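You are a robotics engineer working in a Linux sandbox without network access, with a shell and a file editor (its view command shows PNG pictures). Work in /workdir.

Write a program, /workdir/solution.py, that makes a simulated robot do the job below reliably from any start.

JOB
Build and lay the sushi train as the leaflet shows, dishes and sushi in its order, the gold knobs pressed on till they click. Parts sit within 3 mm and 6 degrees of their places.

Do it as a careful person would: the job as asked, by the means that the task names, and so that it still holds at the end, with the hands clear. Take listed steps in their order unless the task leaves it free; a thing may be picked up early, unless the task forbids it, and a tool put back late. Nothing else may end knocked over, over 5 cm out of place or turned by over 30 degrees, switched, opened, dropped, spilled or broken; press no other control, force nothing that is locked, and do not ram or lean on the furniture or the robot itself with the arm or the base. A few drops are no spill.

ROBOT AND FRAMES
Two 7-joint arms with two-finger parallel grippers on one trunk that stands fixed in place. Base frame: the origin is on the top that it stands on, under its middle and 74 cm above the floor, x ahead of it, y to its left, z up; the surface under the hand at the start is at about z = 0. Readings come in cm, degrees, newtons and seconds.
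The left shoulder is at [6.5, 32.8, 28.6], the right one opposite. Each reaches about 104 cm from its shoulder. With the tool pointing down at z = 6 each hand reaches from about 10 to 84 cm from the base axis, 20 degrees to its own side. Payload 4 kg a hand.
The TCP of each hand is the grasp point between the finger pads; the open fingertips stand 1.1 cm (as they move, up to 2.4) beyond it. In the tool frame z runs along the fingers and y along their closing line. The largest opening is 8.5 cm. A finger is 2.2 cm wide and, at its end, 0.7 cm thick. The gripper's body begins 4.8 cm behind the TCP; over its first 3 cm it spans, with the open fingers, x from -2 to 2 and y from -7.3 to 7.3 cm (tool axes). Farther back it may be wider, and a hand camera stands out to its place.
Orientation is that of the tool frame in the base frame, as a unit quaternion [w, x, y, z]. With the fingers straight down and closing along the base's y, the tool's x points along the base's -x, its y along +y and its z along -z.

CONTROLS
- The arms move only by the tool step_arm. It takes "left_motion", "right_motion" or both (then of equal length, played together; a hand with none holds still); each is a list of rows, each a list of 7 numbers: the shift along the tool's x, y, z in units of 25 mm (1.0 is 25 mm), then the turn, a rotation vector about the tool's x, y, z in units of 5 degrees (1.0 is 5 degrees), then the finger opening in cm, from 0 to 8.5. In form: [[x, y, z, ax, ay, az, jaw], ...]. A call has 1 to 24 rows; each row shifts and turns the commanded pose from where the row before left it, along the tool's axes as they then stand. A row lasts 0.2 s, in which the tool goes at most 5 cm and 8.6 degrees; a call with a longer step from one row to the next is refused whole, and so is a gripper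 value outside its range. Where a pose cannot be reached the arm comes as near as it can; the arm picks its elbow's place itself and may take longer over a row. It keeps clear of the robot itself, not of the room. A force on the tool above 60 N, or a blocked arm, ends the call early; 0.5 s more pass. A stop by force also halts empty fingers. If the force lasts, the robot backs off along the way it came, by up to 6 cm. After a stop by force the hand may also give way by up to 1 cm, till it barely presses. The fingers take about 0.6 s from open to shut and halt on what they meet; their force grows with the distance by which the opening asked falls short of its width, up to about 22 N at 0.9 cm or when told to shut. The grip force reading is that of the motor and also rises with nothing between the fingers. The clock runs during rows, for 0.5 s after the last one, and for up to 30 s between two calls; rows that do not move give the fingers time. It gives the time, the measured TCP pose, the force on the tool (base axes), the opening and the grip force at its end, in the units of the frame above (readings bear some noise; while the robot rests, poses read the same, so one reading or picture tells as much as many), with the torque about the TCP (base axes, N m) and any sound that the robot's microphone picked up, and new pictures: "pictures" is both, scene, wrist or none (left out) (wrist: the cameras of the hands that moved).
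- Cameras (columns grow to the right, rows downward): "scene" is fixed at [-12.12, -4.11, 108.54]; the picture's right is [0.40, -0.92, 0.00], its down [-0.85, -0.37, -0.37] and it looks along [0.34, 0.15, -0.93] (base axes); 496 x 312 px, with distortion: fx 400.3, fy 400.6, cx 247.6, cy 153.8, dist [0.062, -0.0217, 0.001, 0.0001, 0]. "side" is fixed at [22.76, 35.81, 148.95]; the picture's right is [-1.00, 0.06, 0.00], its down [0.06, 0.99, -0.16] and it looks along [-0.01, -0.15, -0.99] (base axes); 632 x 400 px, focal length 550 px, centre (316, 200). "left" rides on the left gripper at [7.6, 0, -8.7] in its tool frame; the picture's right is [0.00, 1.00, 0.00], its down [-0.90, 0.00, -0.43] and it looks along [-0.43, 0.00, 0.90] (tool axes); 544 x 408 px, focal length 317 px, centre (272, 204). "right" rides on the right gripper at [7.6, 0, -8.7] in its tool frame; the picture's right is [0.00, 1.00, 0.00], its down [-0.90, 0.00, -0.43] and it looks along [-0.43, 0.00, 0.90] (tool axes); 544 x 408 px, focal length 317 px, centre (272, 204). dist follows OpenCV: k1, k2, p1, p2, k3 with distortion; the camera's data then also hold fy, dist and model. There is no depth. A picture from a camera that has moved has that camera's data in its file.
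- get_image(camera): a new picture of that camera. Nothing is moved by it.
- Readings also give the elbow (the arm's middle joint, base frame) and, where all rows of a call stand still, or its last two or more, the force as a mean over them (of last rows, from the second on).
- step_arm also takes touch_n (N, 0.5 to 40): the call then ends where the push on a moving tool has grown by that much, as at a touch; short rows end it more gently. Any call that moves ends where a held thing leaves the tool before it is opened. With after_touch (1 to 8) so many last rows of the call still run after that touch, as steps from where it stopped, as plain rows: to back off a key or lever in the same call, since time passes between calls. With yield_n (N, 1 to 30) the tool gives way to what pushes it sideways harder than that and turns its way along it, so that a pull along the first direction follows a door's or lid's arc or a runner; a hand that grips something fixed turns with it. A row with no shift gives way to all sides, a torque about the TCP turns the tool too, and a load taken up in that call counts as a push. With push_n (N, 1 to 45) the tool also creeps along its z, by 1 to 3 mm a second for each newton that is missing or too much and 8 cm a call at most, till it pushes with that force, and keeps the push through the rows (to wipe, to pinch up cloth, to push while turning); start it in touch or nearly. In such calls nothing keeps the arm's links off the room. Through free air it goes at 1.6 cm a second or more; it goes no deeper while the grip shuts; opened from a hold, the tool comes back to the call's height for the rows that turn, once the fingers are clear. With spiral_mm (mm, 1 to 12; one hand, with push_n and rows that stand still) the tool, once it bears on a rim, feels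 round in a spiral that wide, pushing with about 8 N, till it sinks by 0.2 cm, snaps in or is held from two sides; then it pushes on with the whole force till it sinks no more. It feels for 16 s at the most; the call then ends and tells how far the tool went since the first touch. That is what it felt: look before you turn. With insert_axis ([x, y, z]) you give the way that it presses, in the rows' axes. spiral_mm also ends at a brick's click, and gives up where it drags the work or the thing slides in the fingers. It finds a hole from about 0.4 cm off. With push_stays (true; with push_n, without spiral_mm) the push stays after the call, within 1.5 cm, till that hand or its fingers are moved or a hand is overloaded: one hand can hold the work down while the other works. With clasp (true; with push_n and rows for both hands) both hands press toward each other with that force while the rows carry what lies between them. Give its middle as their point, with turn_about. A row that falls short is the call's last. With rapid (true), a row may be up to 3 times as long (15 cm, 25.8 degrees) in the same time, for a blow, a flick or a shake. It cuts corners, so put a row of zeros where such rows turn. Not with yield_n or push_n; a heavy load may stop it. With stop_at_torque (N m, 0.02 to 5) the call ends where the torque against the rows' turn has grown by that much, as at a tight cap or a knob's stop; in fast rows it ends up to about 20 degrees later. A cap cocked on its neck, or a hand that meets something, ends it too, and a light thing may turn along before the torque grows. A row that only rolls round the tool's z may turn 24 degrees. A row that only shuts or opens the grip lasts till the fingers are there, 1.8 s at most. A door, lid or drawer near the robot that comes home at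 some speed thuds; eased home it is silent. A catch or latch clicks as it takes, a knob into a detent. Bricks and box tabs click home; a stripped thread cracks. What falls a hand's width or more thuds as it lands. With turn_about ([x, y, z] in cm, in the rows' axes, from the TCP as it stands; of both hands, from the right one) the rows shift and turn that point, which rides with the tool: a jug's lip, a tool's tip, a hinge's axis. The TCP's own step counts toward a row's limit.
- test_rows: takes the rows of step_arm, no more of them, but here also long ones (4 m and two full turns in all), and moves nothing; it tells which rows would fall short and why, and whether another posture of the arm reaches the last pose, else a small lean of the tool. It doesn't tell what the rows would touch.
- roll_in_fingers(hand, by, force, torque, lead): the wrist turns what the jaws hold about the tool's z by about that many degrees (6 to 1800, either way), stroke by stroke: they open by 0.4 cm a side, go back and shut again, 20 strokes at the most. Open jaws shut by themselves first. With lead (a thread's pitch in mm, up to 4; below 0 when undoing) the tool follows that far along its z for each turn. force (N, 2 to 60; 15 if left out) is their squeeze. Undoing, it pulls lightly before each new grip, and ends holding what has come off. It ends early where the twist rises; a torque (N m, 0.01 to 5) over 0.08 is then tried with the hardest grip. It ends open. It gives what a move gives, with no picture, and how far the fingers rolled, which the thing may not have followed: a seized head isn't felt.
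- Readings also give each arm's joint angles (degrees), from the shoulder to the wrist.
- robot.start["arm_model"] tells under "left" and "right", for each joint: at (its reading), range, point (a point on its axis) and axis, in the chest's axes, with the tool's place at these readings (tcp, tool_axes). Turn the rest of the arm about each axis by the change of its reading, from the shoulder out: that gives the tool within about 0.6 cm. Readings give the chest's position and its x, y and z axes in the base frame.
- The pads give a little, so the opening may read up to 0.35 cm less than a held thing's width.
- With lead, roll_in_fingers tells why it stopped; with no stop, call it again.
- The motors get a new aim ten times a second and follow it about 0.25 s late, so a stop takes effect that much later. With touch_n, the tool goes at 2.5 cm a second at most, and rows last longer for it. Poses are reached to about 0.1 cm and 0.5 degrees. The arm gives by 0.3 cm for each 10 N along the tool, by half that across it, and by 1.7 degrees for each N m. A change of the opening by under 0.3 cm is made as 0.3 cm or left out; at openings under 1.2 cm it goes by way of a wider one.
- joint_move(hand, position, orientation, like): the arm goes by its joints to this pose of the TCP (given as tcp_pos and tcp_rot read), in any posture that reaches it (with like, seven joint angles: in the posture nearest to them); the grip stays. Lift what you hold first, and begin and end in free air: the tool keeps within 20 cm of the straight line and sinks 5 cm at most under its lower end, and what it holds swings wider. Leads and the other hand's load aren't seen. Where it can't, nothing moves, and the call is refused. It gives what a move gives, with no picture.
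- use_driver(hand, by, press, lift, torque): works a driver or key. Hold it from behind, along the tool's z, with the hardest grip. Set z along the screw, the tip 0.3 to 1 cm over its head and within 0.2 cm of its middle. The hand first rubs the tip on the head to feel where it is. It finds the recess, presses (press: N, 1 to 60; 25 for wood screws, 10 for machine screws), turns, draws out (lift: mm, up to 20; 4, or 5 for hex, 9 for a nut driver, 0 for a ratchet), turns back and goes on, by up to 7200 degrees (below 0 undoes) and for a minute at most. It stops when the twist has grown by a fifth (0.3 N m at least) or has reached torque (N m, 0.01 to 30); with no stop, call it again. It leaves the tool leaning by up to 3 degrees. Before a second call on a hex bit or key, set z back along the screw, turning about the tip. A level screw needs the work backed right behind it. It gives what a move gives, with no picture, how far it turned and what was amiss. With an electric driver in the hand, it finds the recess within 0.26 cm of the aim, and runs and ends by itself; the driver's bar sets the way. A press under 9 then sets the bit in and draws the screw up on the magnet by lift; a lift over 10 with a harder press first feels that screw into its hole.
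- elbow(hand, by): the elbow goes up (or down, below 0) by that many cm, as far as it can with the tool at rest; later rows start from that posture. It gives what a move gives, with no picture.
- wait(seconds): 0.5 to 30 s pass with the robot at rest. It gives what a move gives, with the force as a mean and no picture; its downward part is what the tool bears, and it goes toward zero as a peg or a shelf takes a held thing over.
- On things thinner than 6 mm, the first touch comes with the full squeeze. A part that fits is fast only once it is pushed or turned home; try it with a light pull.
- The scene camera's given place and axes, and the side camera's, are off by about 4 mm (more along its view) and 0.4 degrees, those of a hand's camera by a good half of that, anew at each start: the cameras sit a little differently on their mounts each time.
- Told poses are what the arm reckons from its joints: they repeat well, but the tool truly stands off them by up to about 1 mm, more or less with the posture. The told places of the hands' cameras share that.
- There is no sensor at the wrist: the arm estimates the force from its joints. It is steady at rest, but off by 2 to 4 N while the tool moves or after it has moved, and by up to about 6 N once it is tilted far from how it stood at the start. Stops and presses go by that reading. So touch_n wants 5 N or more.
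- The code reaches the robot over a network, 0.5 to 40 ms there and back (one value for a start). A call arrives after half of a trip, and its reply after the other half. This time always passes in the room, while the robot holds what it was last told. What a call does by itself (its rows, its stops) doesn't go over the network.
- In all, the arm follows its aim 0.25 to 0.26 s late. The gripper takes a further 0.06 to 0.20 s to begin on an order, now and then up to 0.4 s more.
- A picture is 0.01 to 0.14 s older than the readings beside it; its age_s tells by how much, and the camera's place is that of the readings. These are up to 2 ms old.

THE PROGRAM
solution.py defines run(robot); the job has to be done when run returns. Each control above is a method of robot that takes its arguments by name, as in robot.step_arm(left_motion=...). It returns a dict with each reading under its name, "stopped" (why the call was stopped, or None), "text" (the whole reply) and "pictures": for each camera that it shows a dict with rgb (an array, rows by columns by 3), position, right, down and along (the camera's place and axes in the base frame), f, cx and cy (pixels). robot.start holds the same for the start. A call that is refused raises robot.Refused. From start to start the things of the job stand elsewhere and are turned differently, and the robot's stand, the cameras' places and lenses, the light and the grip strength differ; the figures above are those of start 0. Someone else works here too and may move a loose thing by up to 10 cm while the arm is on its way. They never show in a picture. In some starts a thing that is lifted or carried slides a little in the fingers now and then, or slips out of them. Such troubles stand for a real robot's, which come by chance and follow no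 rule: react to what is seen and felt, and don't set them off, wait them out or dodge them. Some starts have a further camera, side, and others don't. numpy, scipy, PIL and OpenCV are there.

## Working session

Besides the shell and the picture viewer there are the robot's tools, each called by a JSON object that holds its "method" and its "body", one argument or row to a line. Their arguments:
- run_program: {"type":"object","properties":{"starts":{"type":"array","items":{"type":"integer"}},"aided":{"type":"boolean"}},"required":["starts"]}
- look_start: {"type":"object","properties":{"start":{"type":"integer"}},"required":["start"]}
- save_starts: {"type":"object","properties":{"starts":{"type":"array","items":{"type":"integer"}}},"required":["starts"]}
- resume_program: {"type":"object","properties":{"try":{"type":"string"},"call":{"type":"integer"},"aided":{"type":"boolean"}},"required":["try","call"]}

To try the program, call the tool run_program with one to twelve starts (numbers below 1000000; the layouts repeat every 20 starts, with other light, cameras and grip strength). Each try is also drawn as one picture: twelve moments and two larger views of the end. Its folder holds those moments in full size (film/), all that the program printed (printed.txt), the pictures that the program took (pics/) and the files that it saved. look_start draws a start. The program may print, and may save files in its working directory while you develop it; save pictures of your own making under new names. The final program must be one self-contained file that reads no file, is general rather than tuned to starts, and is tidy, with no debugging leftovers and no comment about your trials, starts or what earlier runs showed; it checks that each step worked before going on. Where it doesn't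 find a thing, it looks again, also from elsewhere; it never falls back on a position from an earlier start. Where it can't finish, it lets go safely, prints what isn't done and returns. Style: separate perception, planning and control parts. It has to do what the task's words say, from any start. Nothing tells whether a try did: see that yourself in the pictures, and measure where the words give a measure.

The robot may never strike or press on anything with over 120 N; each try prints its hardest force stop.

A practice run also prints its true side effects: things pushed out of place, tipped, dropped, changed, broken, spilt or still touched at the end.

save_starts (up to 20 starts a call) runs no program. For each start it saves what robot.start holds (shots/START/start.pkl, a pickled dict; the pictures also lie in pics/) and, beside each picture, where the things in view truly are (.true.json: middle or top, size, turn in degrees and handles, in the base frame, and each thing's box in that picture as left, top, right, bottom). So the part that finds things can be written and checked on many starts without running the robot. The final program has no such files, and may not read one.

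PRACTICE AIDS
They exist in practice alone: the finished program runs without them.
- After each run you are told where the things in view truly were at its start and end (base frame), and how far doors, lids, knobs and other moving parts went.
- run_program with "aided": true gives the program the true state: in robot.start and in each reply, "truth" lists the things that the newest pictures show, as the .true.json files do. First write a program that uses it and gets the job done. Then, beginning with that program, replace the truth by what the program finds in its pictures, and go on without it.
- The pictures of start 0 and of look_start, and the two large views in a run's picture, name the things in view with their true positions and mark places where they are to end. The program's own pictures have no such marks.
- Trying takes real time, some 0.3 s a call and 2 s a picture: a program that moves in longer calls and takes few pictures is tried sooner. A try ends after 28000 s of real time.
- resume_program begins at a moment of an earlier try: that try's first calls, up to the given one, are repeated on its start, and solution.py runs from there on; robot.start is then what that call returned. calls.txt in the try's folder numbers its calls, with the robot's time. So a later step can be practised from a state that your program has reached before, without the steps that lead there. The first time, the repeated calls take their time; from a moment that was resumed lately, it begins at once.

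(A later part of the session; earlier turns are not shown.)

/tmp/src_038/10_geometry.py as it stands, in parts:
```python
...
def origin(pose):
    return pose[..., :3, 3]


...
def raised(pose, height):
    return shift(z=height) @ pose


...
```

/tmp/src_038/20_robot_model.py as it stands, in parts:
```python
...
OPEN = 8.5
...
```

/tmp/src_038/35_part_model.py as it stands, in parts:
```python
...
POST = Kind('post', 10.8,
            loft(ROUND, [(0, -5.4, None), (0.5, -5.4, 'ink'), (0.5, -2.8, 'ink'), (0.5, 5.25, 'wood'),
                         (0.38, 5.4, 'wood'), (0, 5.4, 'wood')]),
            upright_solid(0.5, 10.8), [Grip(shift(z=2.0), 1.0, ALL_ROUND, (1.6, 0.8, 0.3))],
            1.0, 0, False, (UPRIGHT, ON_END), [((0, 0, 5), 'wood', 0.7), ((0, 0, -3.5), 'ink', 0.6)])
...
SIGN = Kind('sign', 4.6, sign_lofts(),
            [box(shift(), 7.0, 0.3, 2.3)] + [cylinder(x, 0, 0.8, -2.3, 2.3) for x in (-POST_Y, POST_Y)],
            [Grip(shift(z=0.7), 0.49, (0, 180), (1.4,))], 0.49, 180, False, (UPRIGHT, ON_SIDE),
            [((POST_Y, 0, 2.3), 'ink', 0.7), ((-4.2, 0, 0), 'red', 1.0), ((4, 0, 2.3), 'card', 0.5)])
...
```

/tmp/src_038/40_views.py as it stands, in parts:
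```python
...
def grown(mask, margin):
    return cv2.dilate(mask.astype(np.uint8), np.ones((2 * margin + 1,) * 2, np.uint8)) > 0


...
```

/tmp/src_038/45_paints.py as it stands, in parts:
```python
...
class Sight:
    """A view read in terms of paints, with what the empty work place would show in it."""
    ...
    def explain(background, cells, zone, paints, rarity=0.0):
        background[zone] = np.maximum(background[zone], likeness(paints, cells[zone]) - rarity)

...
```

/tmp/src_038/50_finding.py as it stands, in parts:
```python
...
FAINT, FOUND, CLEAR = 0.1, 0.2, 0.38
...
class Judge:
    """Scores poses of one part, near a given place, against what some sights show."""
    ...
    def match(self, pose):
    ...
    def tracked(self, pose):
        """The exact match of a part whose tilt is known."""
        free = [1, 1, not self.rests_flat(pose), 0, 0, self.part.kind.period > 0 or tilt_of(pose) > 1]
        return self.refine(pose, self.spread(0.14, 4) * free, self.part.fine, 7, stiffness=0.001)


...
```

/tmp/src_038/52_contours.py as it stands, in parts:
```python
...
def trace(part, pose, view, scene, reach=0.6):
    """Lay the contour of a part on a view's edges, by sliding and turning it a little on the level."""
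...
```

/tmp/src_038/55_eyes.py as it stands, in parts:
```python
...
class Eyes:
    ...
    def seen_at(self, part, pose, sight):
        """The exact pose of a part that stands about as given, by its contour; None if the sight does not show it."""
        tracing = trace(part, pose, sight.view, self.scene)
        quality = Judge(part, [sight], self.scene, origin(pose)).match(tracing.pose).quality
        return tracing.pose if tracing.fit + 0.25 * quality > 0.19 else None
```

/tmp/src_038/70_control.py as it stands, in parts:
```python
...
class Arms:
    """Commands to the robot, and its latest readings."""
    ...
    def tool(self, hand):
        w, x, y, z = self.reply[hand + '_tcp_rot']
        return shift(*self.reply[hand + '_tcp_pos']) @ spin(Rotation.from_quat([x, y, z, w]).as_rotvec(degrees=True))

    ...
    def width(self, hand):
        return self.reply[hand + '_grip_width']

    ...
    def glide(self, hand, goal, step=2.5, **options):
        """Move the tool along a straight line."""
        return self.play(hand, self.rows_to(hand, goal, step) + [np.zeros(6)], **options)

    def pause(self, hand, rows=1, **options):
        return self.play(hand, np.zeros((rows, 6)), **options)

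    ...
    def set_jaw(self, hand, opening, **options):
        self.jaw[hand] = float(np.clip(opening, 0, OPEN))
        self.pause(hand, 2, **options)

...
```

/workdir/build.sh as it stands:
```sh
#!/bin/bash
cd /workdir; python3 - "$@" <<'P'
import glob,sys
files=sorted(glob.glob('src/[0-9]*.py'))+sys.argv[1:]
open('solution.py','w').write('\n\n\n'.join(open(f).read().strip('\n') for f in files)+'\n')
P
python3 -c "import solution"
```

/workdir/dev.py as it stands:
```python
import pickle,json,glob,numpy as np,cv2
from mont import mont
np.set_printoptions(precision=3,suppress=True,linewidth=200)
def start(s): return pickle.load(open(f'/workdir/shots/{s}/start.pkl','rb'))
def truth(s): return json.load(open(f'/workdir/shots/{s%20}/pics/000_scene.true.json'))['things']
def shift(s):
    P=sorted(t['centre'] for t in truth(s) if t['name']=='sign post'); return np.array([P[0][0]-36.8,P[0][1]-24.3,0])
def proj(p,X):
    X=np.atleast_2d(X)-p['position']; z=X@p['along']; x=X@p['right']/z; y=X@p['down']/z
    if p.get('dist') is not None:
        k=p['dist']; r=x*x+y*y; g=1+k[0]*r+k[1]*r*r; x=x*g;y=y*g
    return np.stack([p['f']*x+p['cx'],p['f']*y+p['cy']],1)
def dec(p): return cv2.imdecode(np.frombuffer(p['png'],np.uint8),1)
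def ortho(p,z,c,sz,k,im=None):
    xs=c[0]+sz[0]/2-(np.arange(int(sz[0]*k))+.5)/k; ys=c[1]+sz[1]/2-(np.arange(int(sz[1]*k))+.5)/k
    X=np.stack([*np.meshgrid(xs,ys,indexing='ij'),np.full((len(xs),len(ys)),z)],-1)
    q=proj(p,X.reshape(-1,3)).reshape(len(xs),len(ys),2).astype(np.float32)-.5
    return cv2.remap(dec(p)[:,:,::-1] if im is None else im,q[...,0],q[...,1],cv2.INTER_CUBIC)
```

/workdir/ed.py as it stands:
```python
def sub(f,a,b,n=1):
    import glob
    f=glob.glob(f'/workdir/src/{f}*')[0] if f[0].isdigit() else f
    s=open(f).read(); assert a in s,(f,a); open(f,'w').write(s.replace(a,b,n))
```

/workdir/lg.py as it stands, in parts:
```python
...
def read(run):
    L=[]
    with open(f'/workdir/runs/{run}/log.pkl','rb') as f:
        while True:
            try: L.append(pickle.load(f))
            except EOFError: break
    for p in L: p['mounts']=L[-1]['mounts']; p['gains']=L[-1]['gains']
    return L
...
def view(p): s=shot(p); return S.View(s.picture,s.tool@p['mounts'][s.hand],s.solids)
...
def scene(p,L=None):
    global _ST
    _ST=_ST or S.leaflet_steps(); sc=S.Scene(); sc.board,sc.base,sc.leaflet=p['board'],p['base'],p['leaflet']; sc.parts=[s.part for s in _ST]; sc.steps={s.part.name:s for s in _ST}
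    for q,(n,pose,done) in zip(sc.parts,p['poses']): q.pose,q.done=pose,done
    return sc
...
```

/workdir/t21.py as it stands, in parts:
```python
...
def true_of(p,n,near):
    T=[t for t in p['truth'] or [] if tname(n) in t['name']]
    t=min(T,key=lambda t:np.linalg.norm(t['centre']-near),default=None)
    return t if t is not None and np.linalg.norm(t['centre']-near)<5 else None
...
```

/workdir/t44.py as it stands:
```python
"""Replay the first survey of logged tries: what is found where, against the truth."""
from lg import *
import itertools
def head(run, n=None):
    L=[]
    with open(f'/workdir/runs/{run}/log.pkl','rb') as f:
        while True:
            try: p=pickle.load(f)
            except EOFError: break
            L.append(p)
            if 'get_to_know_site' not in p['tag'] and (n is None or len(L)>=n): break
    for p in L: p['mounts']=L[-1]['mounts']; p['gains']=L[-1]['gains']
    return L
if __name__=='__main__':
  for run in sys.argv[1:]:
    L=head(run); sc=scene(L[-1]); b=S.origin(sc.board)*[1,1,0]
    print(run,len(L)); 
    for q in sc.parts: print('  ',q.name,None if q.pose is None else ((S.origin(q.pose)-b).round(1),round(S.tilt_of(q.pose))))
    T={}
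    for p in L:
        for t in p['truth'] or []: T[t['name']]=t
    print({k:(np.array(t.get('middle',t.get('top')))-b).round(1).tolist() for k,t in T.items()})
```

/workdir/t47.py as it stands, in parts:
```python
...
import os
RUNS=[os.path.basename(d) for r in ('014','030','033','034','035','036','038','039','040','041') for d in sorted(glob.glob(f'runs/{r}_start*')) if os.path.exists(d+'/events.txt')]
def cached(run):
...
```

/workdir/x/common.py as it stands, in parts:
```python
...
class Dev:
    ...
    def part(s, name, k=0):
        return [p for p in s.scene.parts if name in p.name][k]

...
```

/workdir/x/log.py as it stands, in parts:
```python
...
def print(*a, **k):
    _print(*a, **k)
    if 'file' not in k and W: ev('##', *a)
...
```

View /workdir/v/m.png

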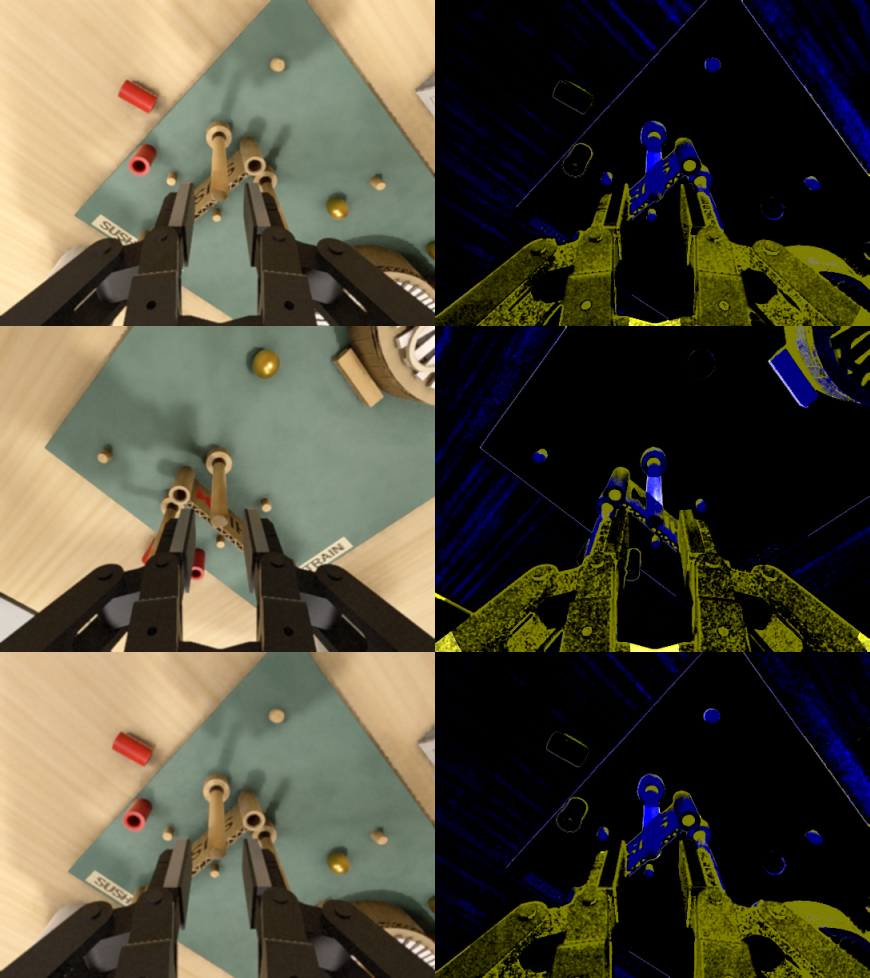

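```bash
cd /workdir && export OMP_NUM_THREADS=1 OPENBLAS_NUM_THREADS=1 && cat > t63.py <<'E'
"""Quality of the last look before grasping a post, over logged tries."""
from t21 import *
import os
R=[os.path.basename(d) for r in sys.argv[1:] for d in sorted(glob.glob(f'runs/{r}*')) if os.path.exists(d+'/events.txt')]
D=[]
for run in R:
    L=read(run)[:45]
    for k,p in enumerate(L):
        if p['tag'][:1]==['pick'] and 'post' in p['step'] and not p['held']:
            sc=scene(p); part=sc.steps[p['step']].part
            if part.pose is None: continue
            t=true_of(p,p['step'],S.origin(part.pose))
            if t is None: continue
            s=S.Sight(view(p),p['gains'][p['hand']],sc); J=S.Judge(part,[s],sc,S.origin(part.pose)); m=J.tracked(part.pose)
            tr=S.trace(part,part.pose,s.view,sc); keep=part.paints
            sg=sc.steps['sign'].part; sg.paints=sg.paints.replace(' wood','')
            m2=S.Judge(part,[s],sc,S.origin(part.pose)).tracked(part.pose)
            e=lambda P:np.linalg.norm((S.origin(P)-t['centre'])[:2])
            D.append((m.quality,m2.quality,tr.fit+.25*J.match(tr.pose).quality,e(part.pose),e(m.pose),e(m2.pose),e(tr.pose)))
            if m.quality<.3: print(run,k,np.round(D[-1],2))
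print('q, q old, trace; errors: before, tracked, old, trace'); print(np.percentile(D,[0,5,50,95,100],axis=0).round(2),len(D))
E
sed -n 1,12p lg.py | cut -c1-220; python3 t63.py 038 035 036_start13
```

```text
"""Reading the logs of whole tries."""
from dev import *
import solution as S, sys, time
def read(run):
    L=[]
    with open(f'/workdir/runs/{run}/log.pkl','rb') as f:
        while True:
            try: L.append(pickle.load(f))
            except EOFError: break
    for p in L: p['mounts']=L[-1]['mounts']; p['gains']=L[-1]['gains']
    return L
def shot(p): return S.Shot(p['hand'],dict(p,rgb=dec(p)),p['tool'],[S.Solid(*s) for s in p['solids']])
038_start157 22 [0.23 0.23 0.43 0.12 0.17 0.17 0.07]
036_start137 24 [0.24 0.24 0.44 0.1  0.16 0.14 0.05]
q, q old, trace; errors: before, tracked, old, trace
[[0.23 0.23 0.41 0.01 0.01 0.01 0.  ]
 [0.36 0.35 0.45 0.01 0.02 0.02 0.01]
 [0.59 0.59 0.63 0.05 0.06 0.06 0.04]
 [0.67 0.67 0.68 0.16 0.17 0.17 0.11]
 [0.68 0.68 0.73 0.21 0.2  0.22 0.47]] 62
```

```bash
cd /workdir && export OMP_NUM_THREADS=1 OPENBLAS_NUM_THREADS=1 && python3 - <<'E'
from ed import sub
sub('45','''                self.explain(background, cells, grown(np.isfinite(covered), 2), part.paints)
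                if part.kind is SIGN:
                    self.explain(background, cells, grown(np.isfinite(covered), 30), 'nori', 0.7)
''','''                own_paints = part.paints
                if part.kind is SIGN:  # it casts a dark shadow, and must not account for a wooden post before it
                    own_paints = own_paints.replace(' wood', '')
                    self.explain(background, cells, grown(np.isfinite(covered), 30), 'nori', 0.7)
                self.explain(background, cells, grown(np.isfinite(covered), 2), own_paints)
''')
sub('55','''        return match.pose if match.quality > FOUND / 2 else None
''','''        if match.quality > FOUND / 2:
            return match.pose
        return self.seen_at(part, pose, sights[-1]) if part.kind is POST else None
''')
E
./build.sh && sed -i "s/sg=sc.steps\['sign'\].part; sg.paints=.*/pass/" t63.py && python3 t63.py 038_start157 036_start137; python3 t47.py 038 036_start137 035_start117; python3 lg.py 038_start157 153 154; sed -n 65,66p runs/038_start157/events.txt; grep -n -B4 -A3 "blocked" runs/038_start145/events.txt | cut -c1-160; grep -B6 -A6 thud runs/038_start159/events.txt | cut -c1-160
```

```text
038_start157 22 [0.23 0.23 0.43 0.12 0.18 0.18 0.07]
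036_start137 24 [0.24 0.24 0.44 0.1  0.15 0.18 0.05]
q, q old, trace; errors: before, tracked, old, trace
[[0.23 0.23 0.41 0.05 0.03 0.03 0.05]
 [0.23 0.23 0.41 0.06 0.05 0.05 0.06]
 [0.42 0.42 0.44 0.11 0.15 0.16 0.07]
 [0.57 0.57 0.62 0.15 0.18 0.18 0.1 ]
 [0.61 0.61 0.63 0.16 0.18 0.18 0.11]] 6
14 runs, cpu 10.9 {'flask': [0.36, 0.37, 0.6], 'post': [0.19, 0.29, 0.42], 'sleeve': [0.6, 0.7, 0.81], 'sign': [0.54, 0.59, 0.67], 'knob': [0.7, 0.73, 0.81], 'dish': [0.59, 0.63, 0.89], 'nigiri': [0.5, 0.62, 0.77], 'roll': [0.42, 0.45, 0.61]}
 558.3 ## red dish: the red dish is not where it was seen
 558.3 search ['red dish'] #72
82- 745.6    lower 0.28 F [-0.1, 0.3, 3.4] stop 
83- 749.0    sits black dish True (array([ 0.1 , -0.06]), np.float64(0.0)) #92 cpu71
84- 767.1 inspect egg sushi [  9.1  -39.57   1.69] 18 #94
85- 767.1 pick egg sushi right [  9.1  -39.57   1.69] tilt 18 lean 21 open 0.7 #95
86: 779.8 ## egg sushi: the fingers were blocked at the egg sushi
87- 790.6 inspect egg sushi [  9.15 -39.77   0.8 ] 0 #97
88- 790.6 pick egg sushi right [  9.15 -39.77   0.8 ] tilt 0 lean 10 open 1.6 #98
89- 804.1    got 2.29 4.8
 837.2    lower 0.02 F [-3.3, 0.6, 0.2]  
 840.6    sits egg sushi True (array([0.  , 0.01]), np.float64(-1.7)) #109 cpu71
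 852.8 inspect carrot sushi [11.52 -2.99  2.5 ] 0 #111
 852.8 pick carrot sushi right [11.52 -2.99  2.5 ] tilt 0 lean 0 open 1.6 #112
 869.5 ## carrot sushi: the carrot sushi has slipped out of the fingers
 869.5 search ['carrot sushi'] #114
 871.0    ! step_arm None thud
 884.5 inspect carrot sushi [12.02 -3.76  2.5 ] 0 #116
 884.5 pick carrot sushi left [12.02 -3.76  2.5 ] tilt 0 lean 0 open 1.6 #117
 909.6    got 2.28 6.5
 918.4    lower 0.02 F [0.2, 0.0, 2.8]  
 921.9    sits carrot sushi True (array([-0.06,  0.05]), np.float64(-0.4)) #120 cpu76
 935.8 inspect roll sushi [  9.97 -27.33   2.45] 0 #122
```

View /workdir/runs/038_start159/film.png

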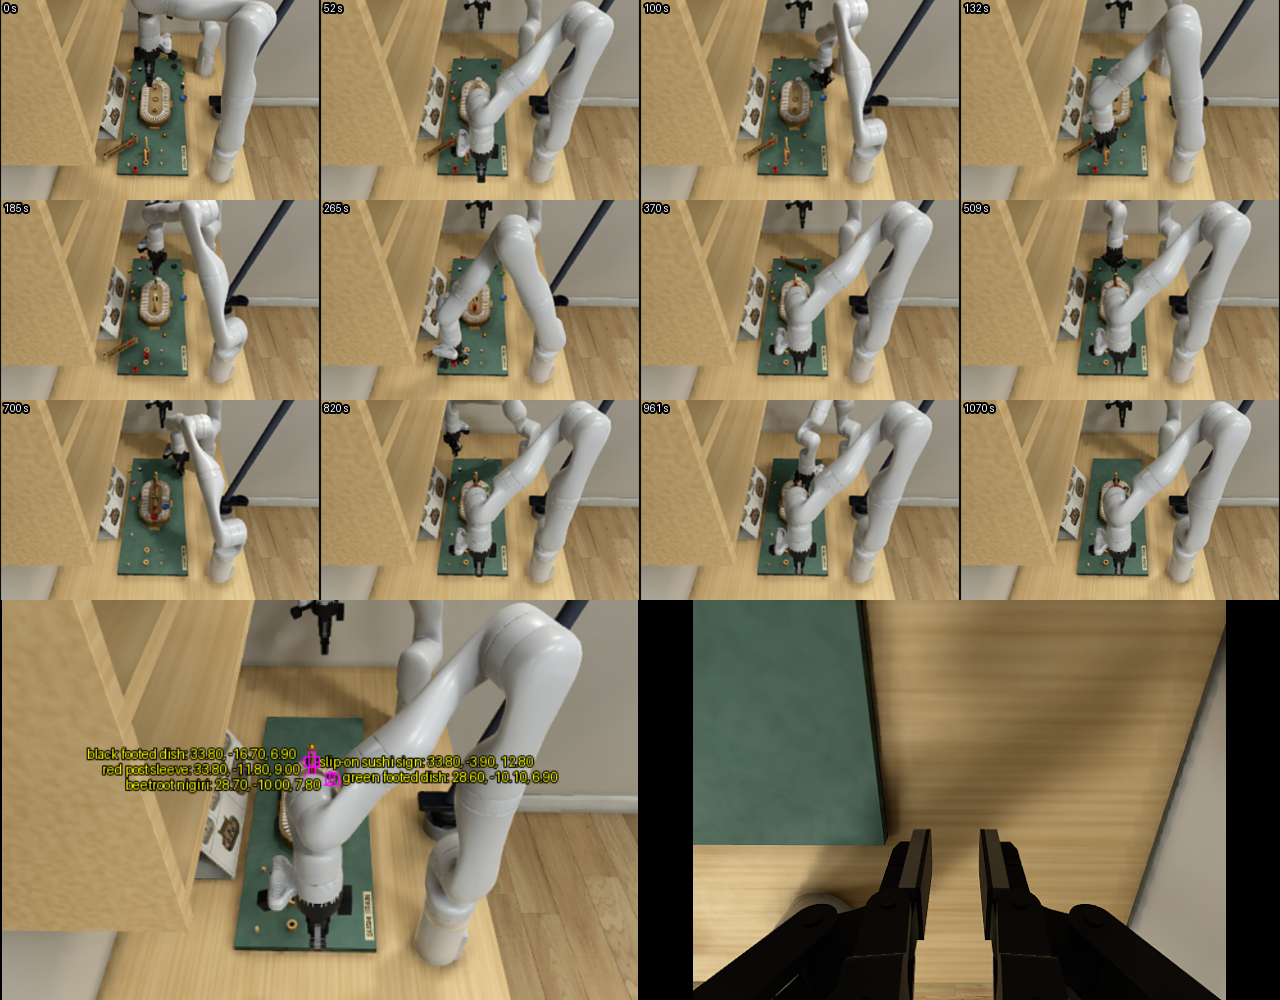

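```bash
cd /workdir && export OMP_NUM_THREADS=1 OPENBLAS_NUM_THREADS=1 && python3 - <<'E'
from t21 import *
L=read('038_start159')
for k in (112,113,114):
    p=L[k]; print(k,p['tag'],p['clock'],p['width'],p['tool'][:3,3].round(2),[(t['centre'],t['tilt']) for t in p['truth'] if 'carrot' in t['name']])
E
awk '$2>860 && $2<874' runs/038_start159/calls.txt; python3 lg.py 038_start159 112 113 114; grep -h -A1 "pick .*sushi" runs/03[568]_start*/events.txt | grep got | awk '{print $3,$4}' | sort -k2 -n | awk '{printf "%s/%s ",$1,$2}'; echo; grep -c thud runs/03[3568]_start*/events.txt | grep -v ":0"
```

```text
112 ['pick', 'fit'] 859.5 3.88 [45.37 -7.01 10.1 ] [([45.4, -7.1, 2.5], 0)]
113 ['close_on', 'pick', 'fit'] 865.7 2.28 [45.35 -6.99  5.12] [([45.4, -7.0, 2.5], 0)]
114 ['search'] 873.7 8.52 [44.17 -8.04 18.09] [([45.9, -7.8, 2.5], 0)]
419 860.8 s step_arm
420 863.4 s step_arm
421 865.0 s step_arm
422 865.7 s step_arm
423 867.3 s step_arm
424 868.0 s step_arm
425 868.8 s step_arm
426 869.5 s step_arm
427 871.0 s step_arm
428 872.9 s joint_move
429 873.7 s step_arm
2.29/3.8 2.29/4.8 1.24/5.3 2.29/5.3 2.29/5.3 2.28/5.4 2.28/5.7 2.27/5.9 2.29/5.9 2.27/6.1 2.27/6.1 2.28/6.1 2.29/6.2 2.29/6.4 2.27/6.5 2.28/6.5 2.28/6.5 2.28/6.6 2.27/6.7 2.28/6.7 2.28/6.7 1.23/6.8 1.24/6.8 2.26/6.8 2.28/6.8 1.23/6.9 2.28/6.9 2.28/6.9 2.29/6.9 2.29/7.0 2.26/7.1 2.27/7.1 1.25/7.2 2.27/7.2 2.28/7.2 2.28/7.2 1.23/7.3 1.24/7.3 2.22/7.4 2.26/7.4 2.28/7.4 2.29/7.4 2.29/7.4 2.28/7.5 2.28/7.5 2.29/7.6 1.23/7.7 1.24/7.7 1.25/7.7 1.24/7.9 2.23/7.9 2.29/7.9 1.24/8.0 2.27/8.0 2.28/8.0 1.24/8.1 1.24/8.1 2.27/8.1 2.28/8.1 1.24/8.2 2.28/8.2 2.29/8.2 2.31/8.2 2.23/8.3 2.23/8.3 2.28/8.3 1.23/8.5 2.25/8.6 2.27/8.6 1.24/8.7 1.24/8.7 1.24/8.8 1.24/8.8 2.27/8.8 1.24/8.9 1.24/8.9 1.25/8.9 2.24/8.9 2.28/8.9 2.23/9.0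 2.25/9.0 2.28/9.0 2.28/9.0 1.24/9.1 1.24/9.1 1.22/9.2 2.24/9.2 2.24/9.2 1.24/9.3 1.25/9.3 2.28/9.3 2.28/9.3 1.25/9.4 1.25/9.4 2.25/9.5 2.28/9.5 1.22/9.6 2.24/9.6 2.25/9.6 1.22/9.7 1.22/9.7 1.23/9.7 1.24/9.7 2.23/9.9 2.24/9.9 1.25/10.0 1.25/10.0 2.24/10.1 2.28/10.1 1.24/10.3 1.24/10.3 1.24/10.3 1.24/10.3 1.25/10.3 2.29/10.3 2.29/10.3 2.24/10.4 1.22/10.5 1.22/10.6 1.24/10.6 1.23/10.9 2.24/10.9 1.25/11.0 1.25/11.0 1.25/11.0 2.28/11.0 1.24/11.2 1.25/11.2 2.24/11.3 1.24/11.4 1.24/11.4 1.25/11.4 2.24/11.5 2.24/11.7 2.25/11.7 1.24/11.8 2.27/11.8 1.23/12.1 2.27/12.1 1.24/12.2 1.24/12.2 2.24/12.2 1.23/12.4 1.23/12.4 1.2/12.5 2.24/12.5 2.24/12.6 2.24/12.6 1.24/12.7 1.25/12.7 2.24/12.8 2.24/13.2 1.24/13.6 1.23/13.7 1.24/13.9 1.24/14.0 1.19/14.1 1.22/14.1 1.23/14.7 1.25/15.1 1.23/15.2 1.25/15.2 1.2/15.4 1.23/15.6 1.23/17.1 
runs/038_start159/events.txt:1
```

View /workdir/v/m.png

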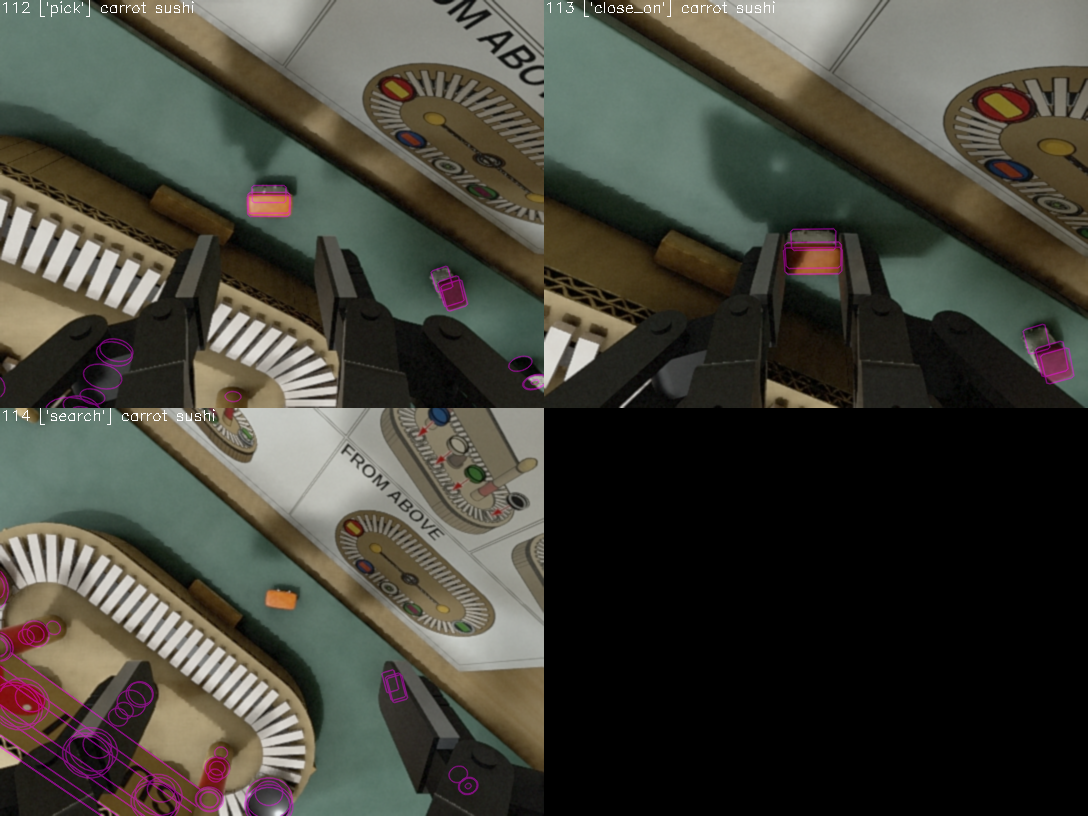

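```bash
cd /workdir && cat > x/p159.py <<'E'
def run(robot):
    a = Arms(robot); h = 'right'; a.jaw[h] = 2.29 - 0.32
    def show(t, r=None): print(t, a.reply['clock'], a.width(h), a.reply[h + '_gripper_force'], r, a.reply.get('heard'), [(t['centre'], t['tilt']) for t in a.reply.get('truth') or [] if 'carrot' in t['name']])
    show('start')
    show('rise', a.glide(h, raised(a.tool(h), 5), 1.5))
    for k in range(3): show('pause', a.pause(h))
    for k in range(3): show('pause', a.pause(h, pictures='wrist'))
    a.set_jaw(h, OPEN, pictures='wrist'); show('open')
E
./build.sh x/p159.py && echo ok
```

```text
ok
```

{"method": "resume_program", "body": {
  "try": "038_start159",
  "call": 422,
  "aided": true
}}

```text
start 159: the program ran to its end; ended at 873 s after 8 calls; force stops 0; side effects: none; picture: runs/039_start159/film.png
truly, at the start (base frame, cm): mini soy flask middle [19.1, -17.1, 3.5], turned -178.0 degrees; sign post middle [36.8, 30.5, 7.1], turned -90.0 degrees; red post sleeve middle [36.6, 27.4, 3.2], turned 46.0 degrees; sign post middle [36.8, 24.3, 7.1], turned -90.0 degrees; red post sleeve middle [41.1, 34.2, 3.2], turned -64.0 degrees; slip-on sushi sign middle [48.2, 24.2, 4.0], turned 38.0 degrees; red footed dish middle [42.8, -44.0, 1.5], turned -30.0 degrees; egg nigiri middle [50.1, -31.5, 0.8], turned -144.0 degrees; blue footed dish middle [19.0, -8.5, 2.4], turned 127.0 degrees; carrot nigiri middle [45.4, -7.1, 2.5], turned -58.0 degrees; white footed dish middle [32.5, -22.7, 2.4], turned -4.0 degrees; seaweed roll middle [43.8, -31.4, 2.5], turned 95.0 degrees; green footed dish middle [19.1, -28.0, 2.4], turned 31.0 degrees; beetroot nigiri middle [46.4, -20.1, 2.5], turned 62.0 degrees; black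 footed dish middle [23.6, -34.5, 2.4], turned 180.0 degrees; cucumber nigiri middle [29.1, -42.0, 2.5], turned -134.0 degrees
truly, at the end (base frame, cm): mini soy flask middle [33.8, -4.1, 7.5], turned -148.0 degrees; sign post middle [33.8, 3.8, 11.1], turned 177.0 degrees; red post sleeve middle [33.8, 3.8, 9.0], turned -12.0 degrees; sign post middle [33.8, -11.8, 11.1], turned -166.0 degrees; red post sleeve middle [33.8, -11.8, 9.0], turned 172.0 degrees; slip-on sushi sign middle [33.8, -3.9, 12.8], turned 90.0 degrees; red footed dish middle [33.9, 8.8, 6.9], turned -38.0 degrees; blue footed dish middle [28.6, 2.0, 6.9], turned -83.0 degrees; carrot nigiri middle [45.9, -8.4, 2.5], turned -69.0 degrees; white footed dish middle [28.7, -4.0, 6.9], turned 71.0 degrees; seaweed roll middle [43.8, -31.4, 2.5], turned 95.0 degrees; green footed dish middle [28.6, -10.1, 6.9], turned -104.0 degrees; beetroot nigiri middle [46.4, -20.1, 2.5], turned 62.0 degrees; black footed dish middle [33.8, -16.7, 6.9], turned 134.0 degrees; cucumber nigiri middle [29.1, -42.0, 2.5], turned -134.0 degrees; gold post knob middle [33.8, 3.8, 16.4], turned -53.0 degrees
start 865.7 2.28 6.6 None None [([45.4, -7.0, 2.5], 0)]
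rise 867.5 1.96 0.6 stopped in row 5 (right hand): the held thing left the tool; the commanded pose is now the measured one None [([45.3, -7.0, 12.5], 13)]
pause 868.2 1.96 0.4 None None [([45.3, -7.0, 12.4], 13)]
pause 869.0 1.96 0.2 None None [([45.3, -7.0, 12.5], 13)]
pause 869.7 1.96 0.9 None None [([45.3, -7.0, 12.5], 13)]
pause 870.5 1.96 0.5 None None [([45.3, -7.0, 12.5], 13)]
pause 871.2 1.96 0.5 None None [([45.3, -7.0, 12.5], 13)]
pause 871.9 1.96 0.5 None None [([45.3, -7.0, 12.5], 13)]
open 873.5 8.52 0.1 None None [([45.9, -8.4, 2.5], 0)]
```

```bash
cd /workdir && export OMP_NUM_THREADS=1 OPENBLAS_NUM_THREADS=1 && ./build.sh && rm -rf /tmp/src_040 && cp -r src /tmp/src_040 && awk 'length>120' solution.py; grep -n -i -E "truth|open\(|pickle|trial|start [0-9]|run [0-9]|debug|todo|layout" solution.py; grep -n "#" solution.py | grep -v "# ====" | cut -c1-150; python3 -m pyflakes solution.py 2>&1 | head; cat src/00_head.py; timeout 300 python3 fake.py 17 0; wc solution.py
```

```text
676:            trials = pose @ nudge(change + np.eye(7, 6, -1) * 1e-3)
677:            misses = np.hstack([((view.project(apply(trials, outline.points[index])) - pixels) * across).sum(-1)
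1957:TRIAL_OFFSETS = np.array([(0, 0), (1, 0), (-1, 0), (0, 0.9), (0, -0.9), (2, 0), (-2, 0), (1, 0.9), (-1, -0.9),
2233:        for offset in TRIAL_OFFSETS[:None if travel > 1 else 7]:
29:# Geometry
178:# Models: the robot
319:# Models: the work place (in the frame of the green board) and the belt base (in its own)
357:# Models: the parts. A part's frame lies at its middle, z up, x along its length.
536:# Perception: pictures, and outlines fitted to their edges
797:# Perception: colours
800:# Each paint is a mix of Gaussians over tones (see tones_of) in shade, light and gloss: in hundredths, the
801:# mean and the lower triangle of the covariance's Cholesky factor, with the board balanced to BOARD_COLOUR.
913:                if part.kind is SIGN:  # it casts a dark shadow, and must not account for a wooden post before it
922:# Perception: finding the parts
1203:# Perception: contours of parts
1276:# Perception: keeping the scene up to date
1424:# Planning: postures, routes, viewpoints and grasps
1849:# Control: moving the arms and the grippers
1951:# Control: looking, picking and placing
1972:    # ---- getting about
2012:    # ---- looking
2089:    # ---- picking
2142:    # ---- placing
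2298:    # ---- checking
2384:# The job
python3.13: No module named pyflakes
"""Build and lay the sushi train as its leaflet shows.

Lengths are in cm and angles in degrees; a pose is a 4 x 4 matrix in the robot's base frame.
The parts of this file: geometry, models, perception, planning, control and the job itself.
"""
from collections import namedtuple
from functools import cached_property, lru_cache
from itertools import combinations, cycle, product

import cv2
import numpy as np
from scipy.optimize import milp
from scipy.spatial.transform import Rotation


class Setback(Exception):
    """A step did not work out; it may be tried again after a new look."""


class Barred(Setback):
    """An arm cannot get into a posture; another one may do."""


class NoWay(Setback):
    """Nothing can be planned with things standing as they do."""
17 cpu56 clock906 soy flask:r10>10 left slee:l20>20 right sle:l22>60@[11. 27.] right sle:l10>10 sign:l10>10 red dish:r10>10 blue dish:r40>40 green dis:l10>10 black dis:l24>20@[-11. -21.] black dis:l10>10 egg sushi:r12>60@[ -1. -35.] egg sushi:r10>10 roll sush:r8>60@[ 11. -27.] beetroot :r0>0@[  5. -25.] cucumber :r40n>40
0 cpu31 clock734 left knob:l10>10 red dish:r10>10 blue dish:r2>20@[ -7. -31.] blue dish:r10>10 green dis:r10>10 black dis:l10>40@[-11. -25.] black dis:r10>10
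  2480  15352 127509 solution.py
```

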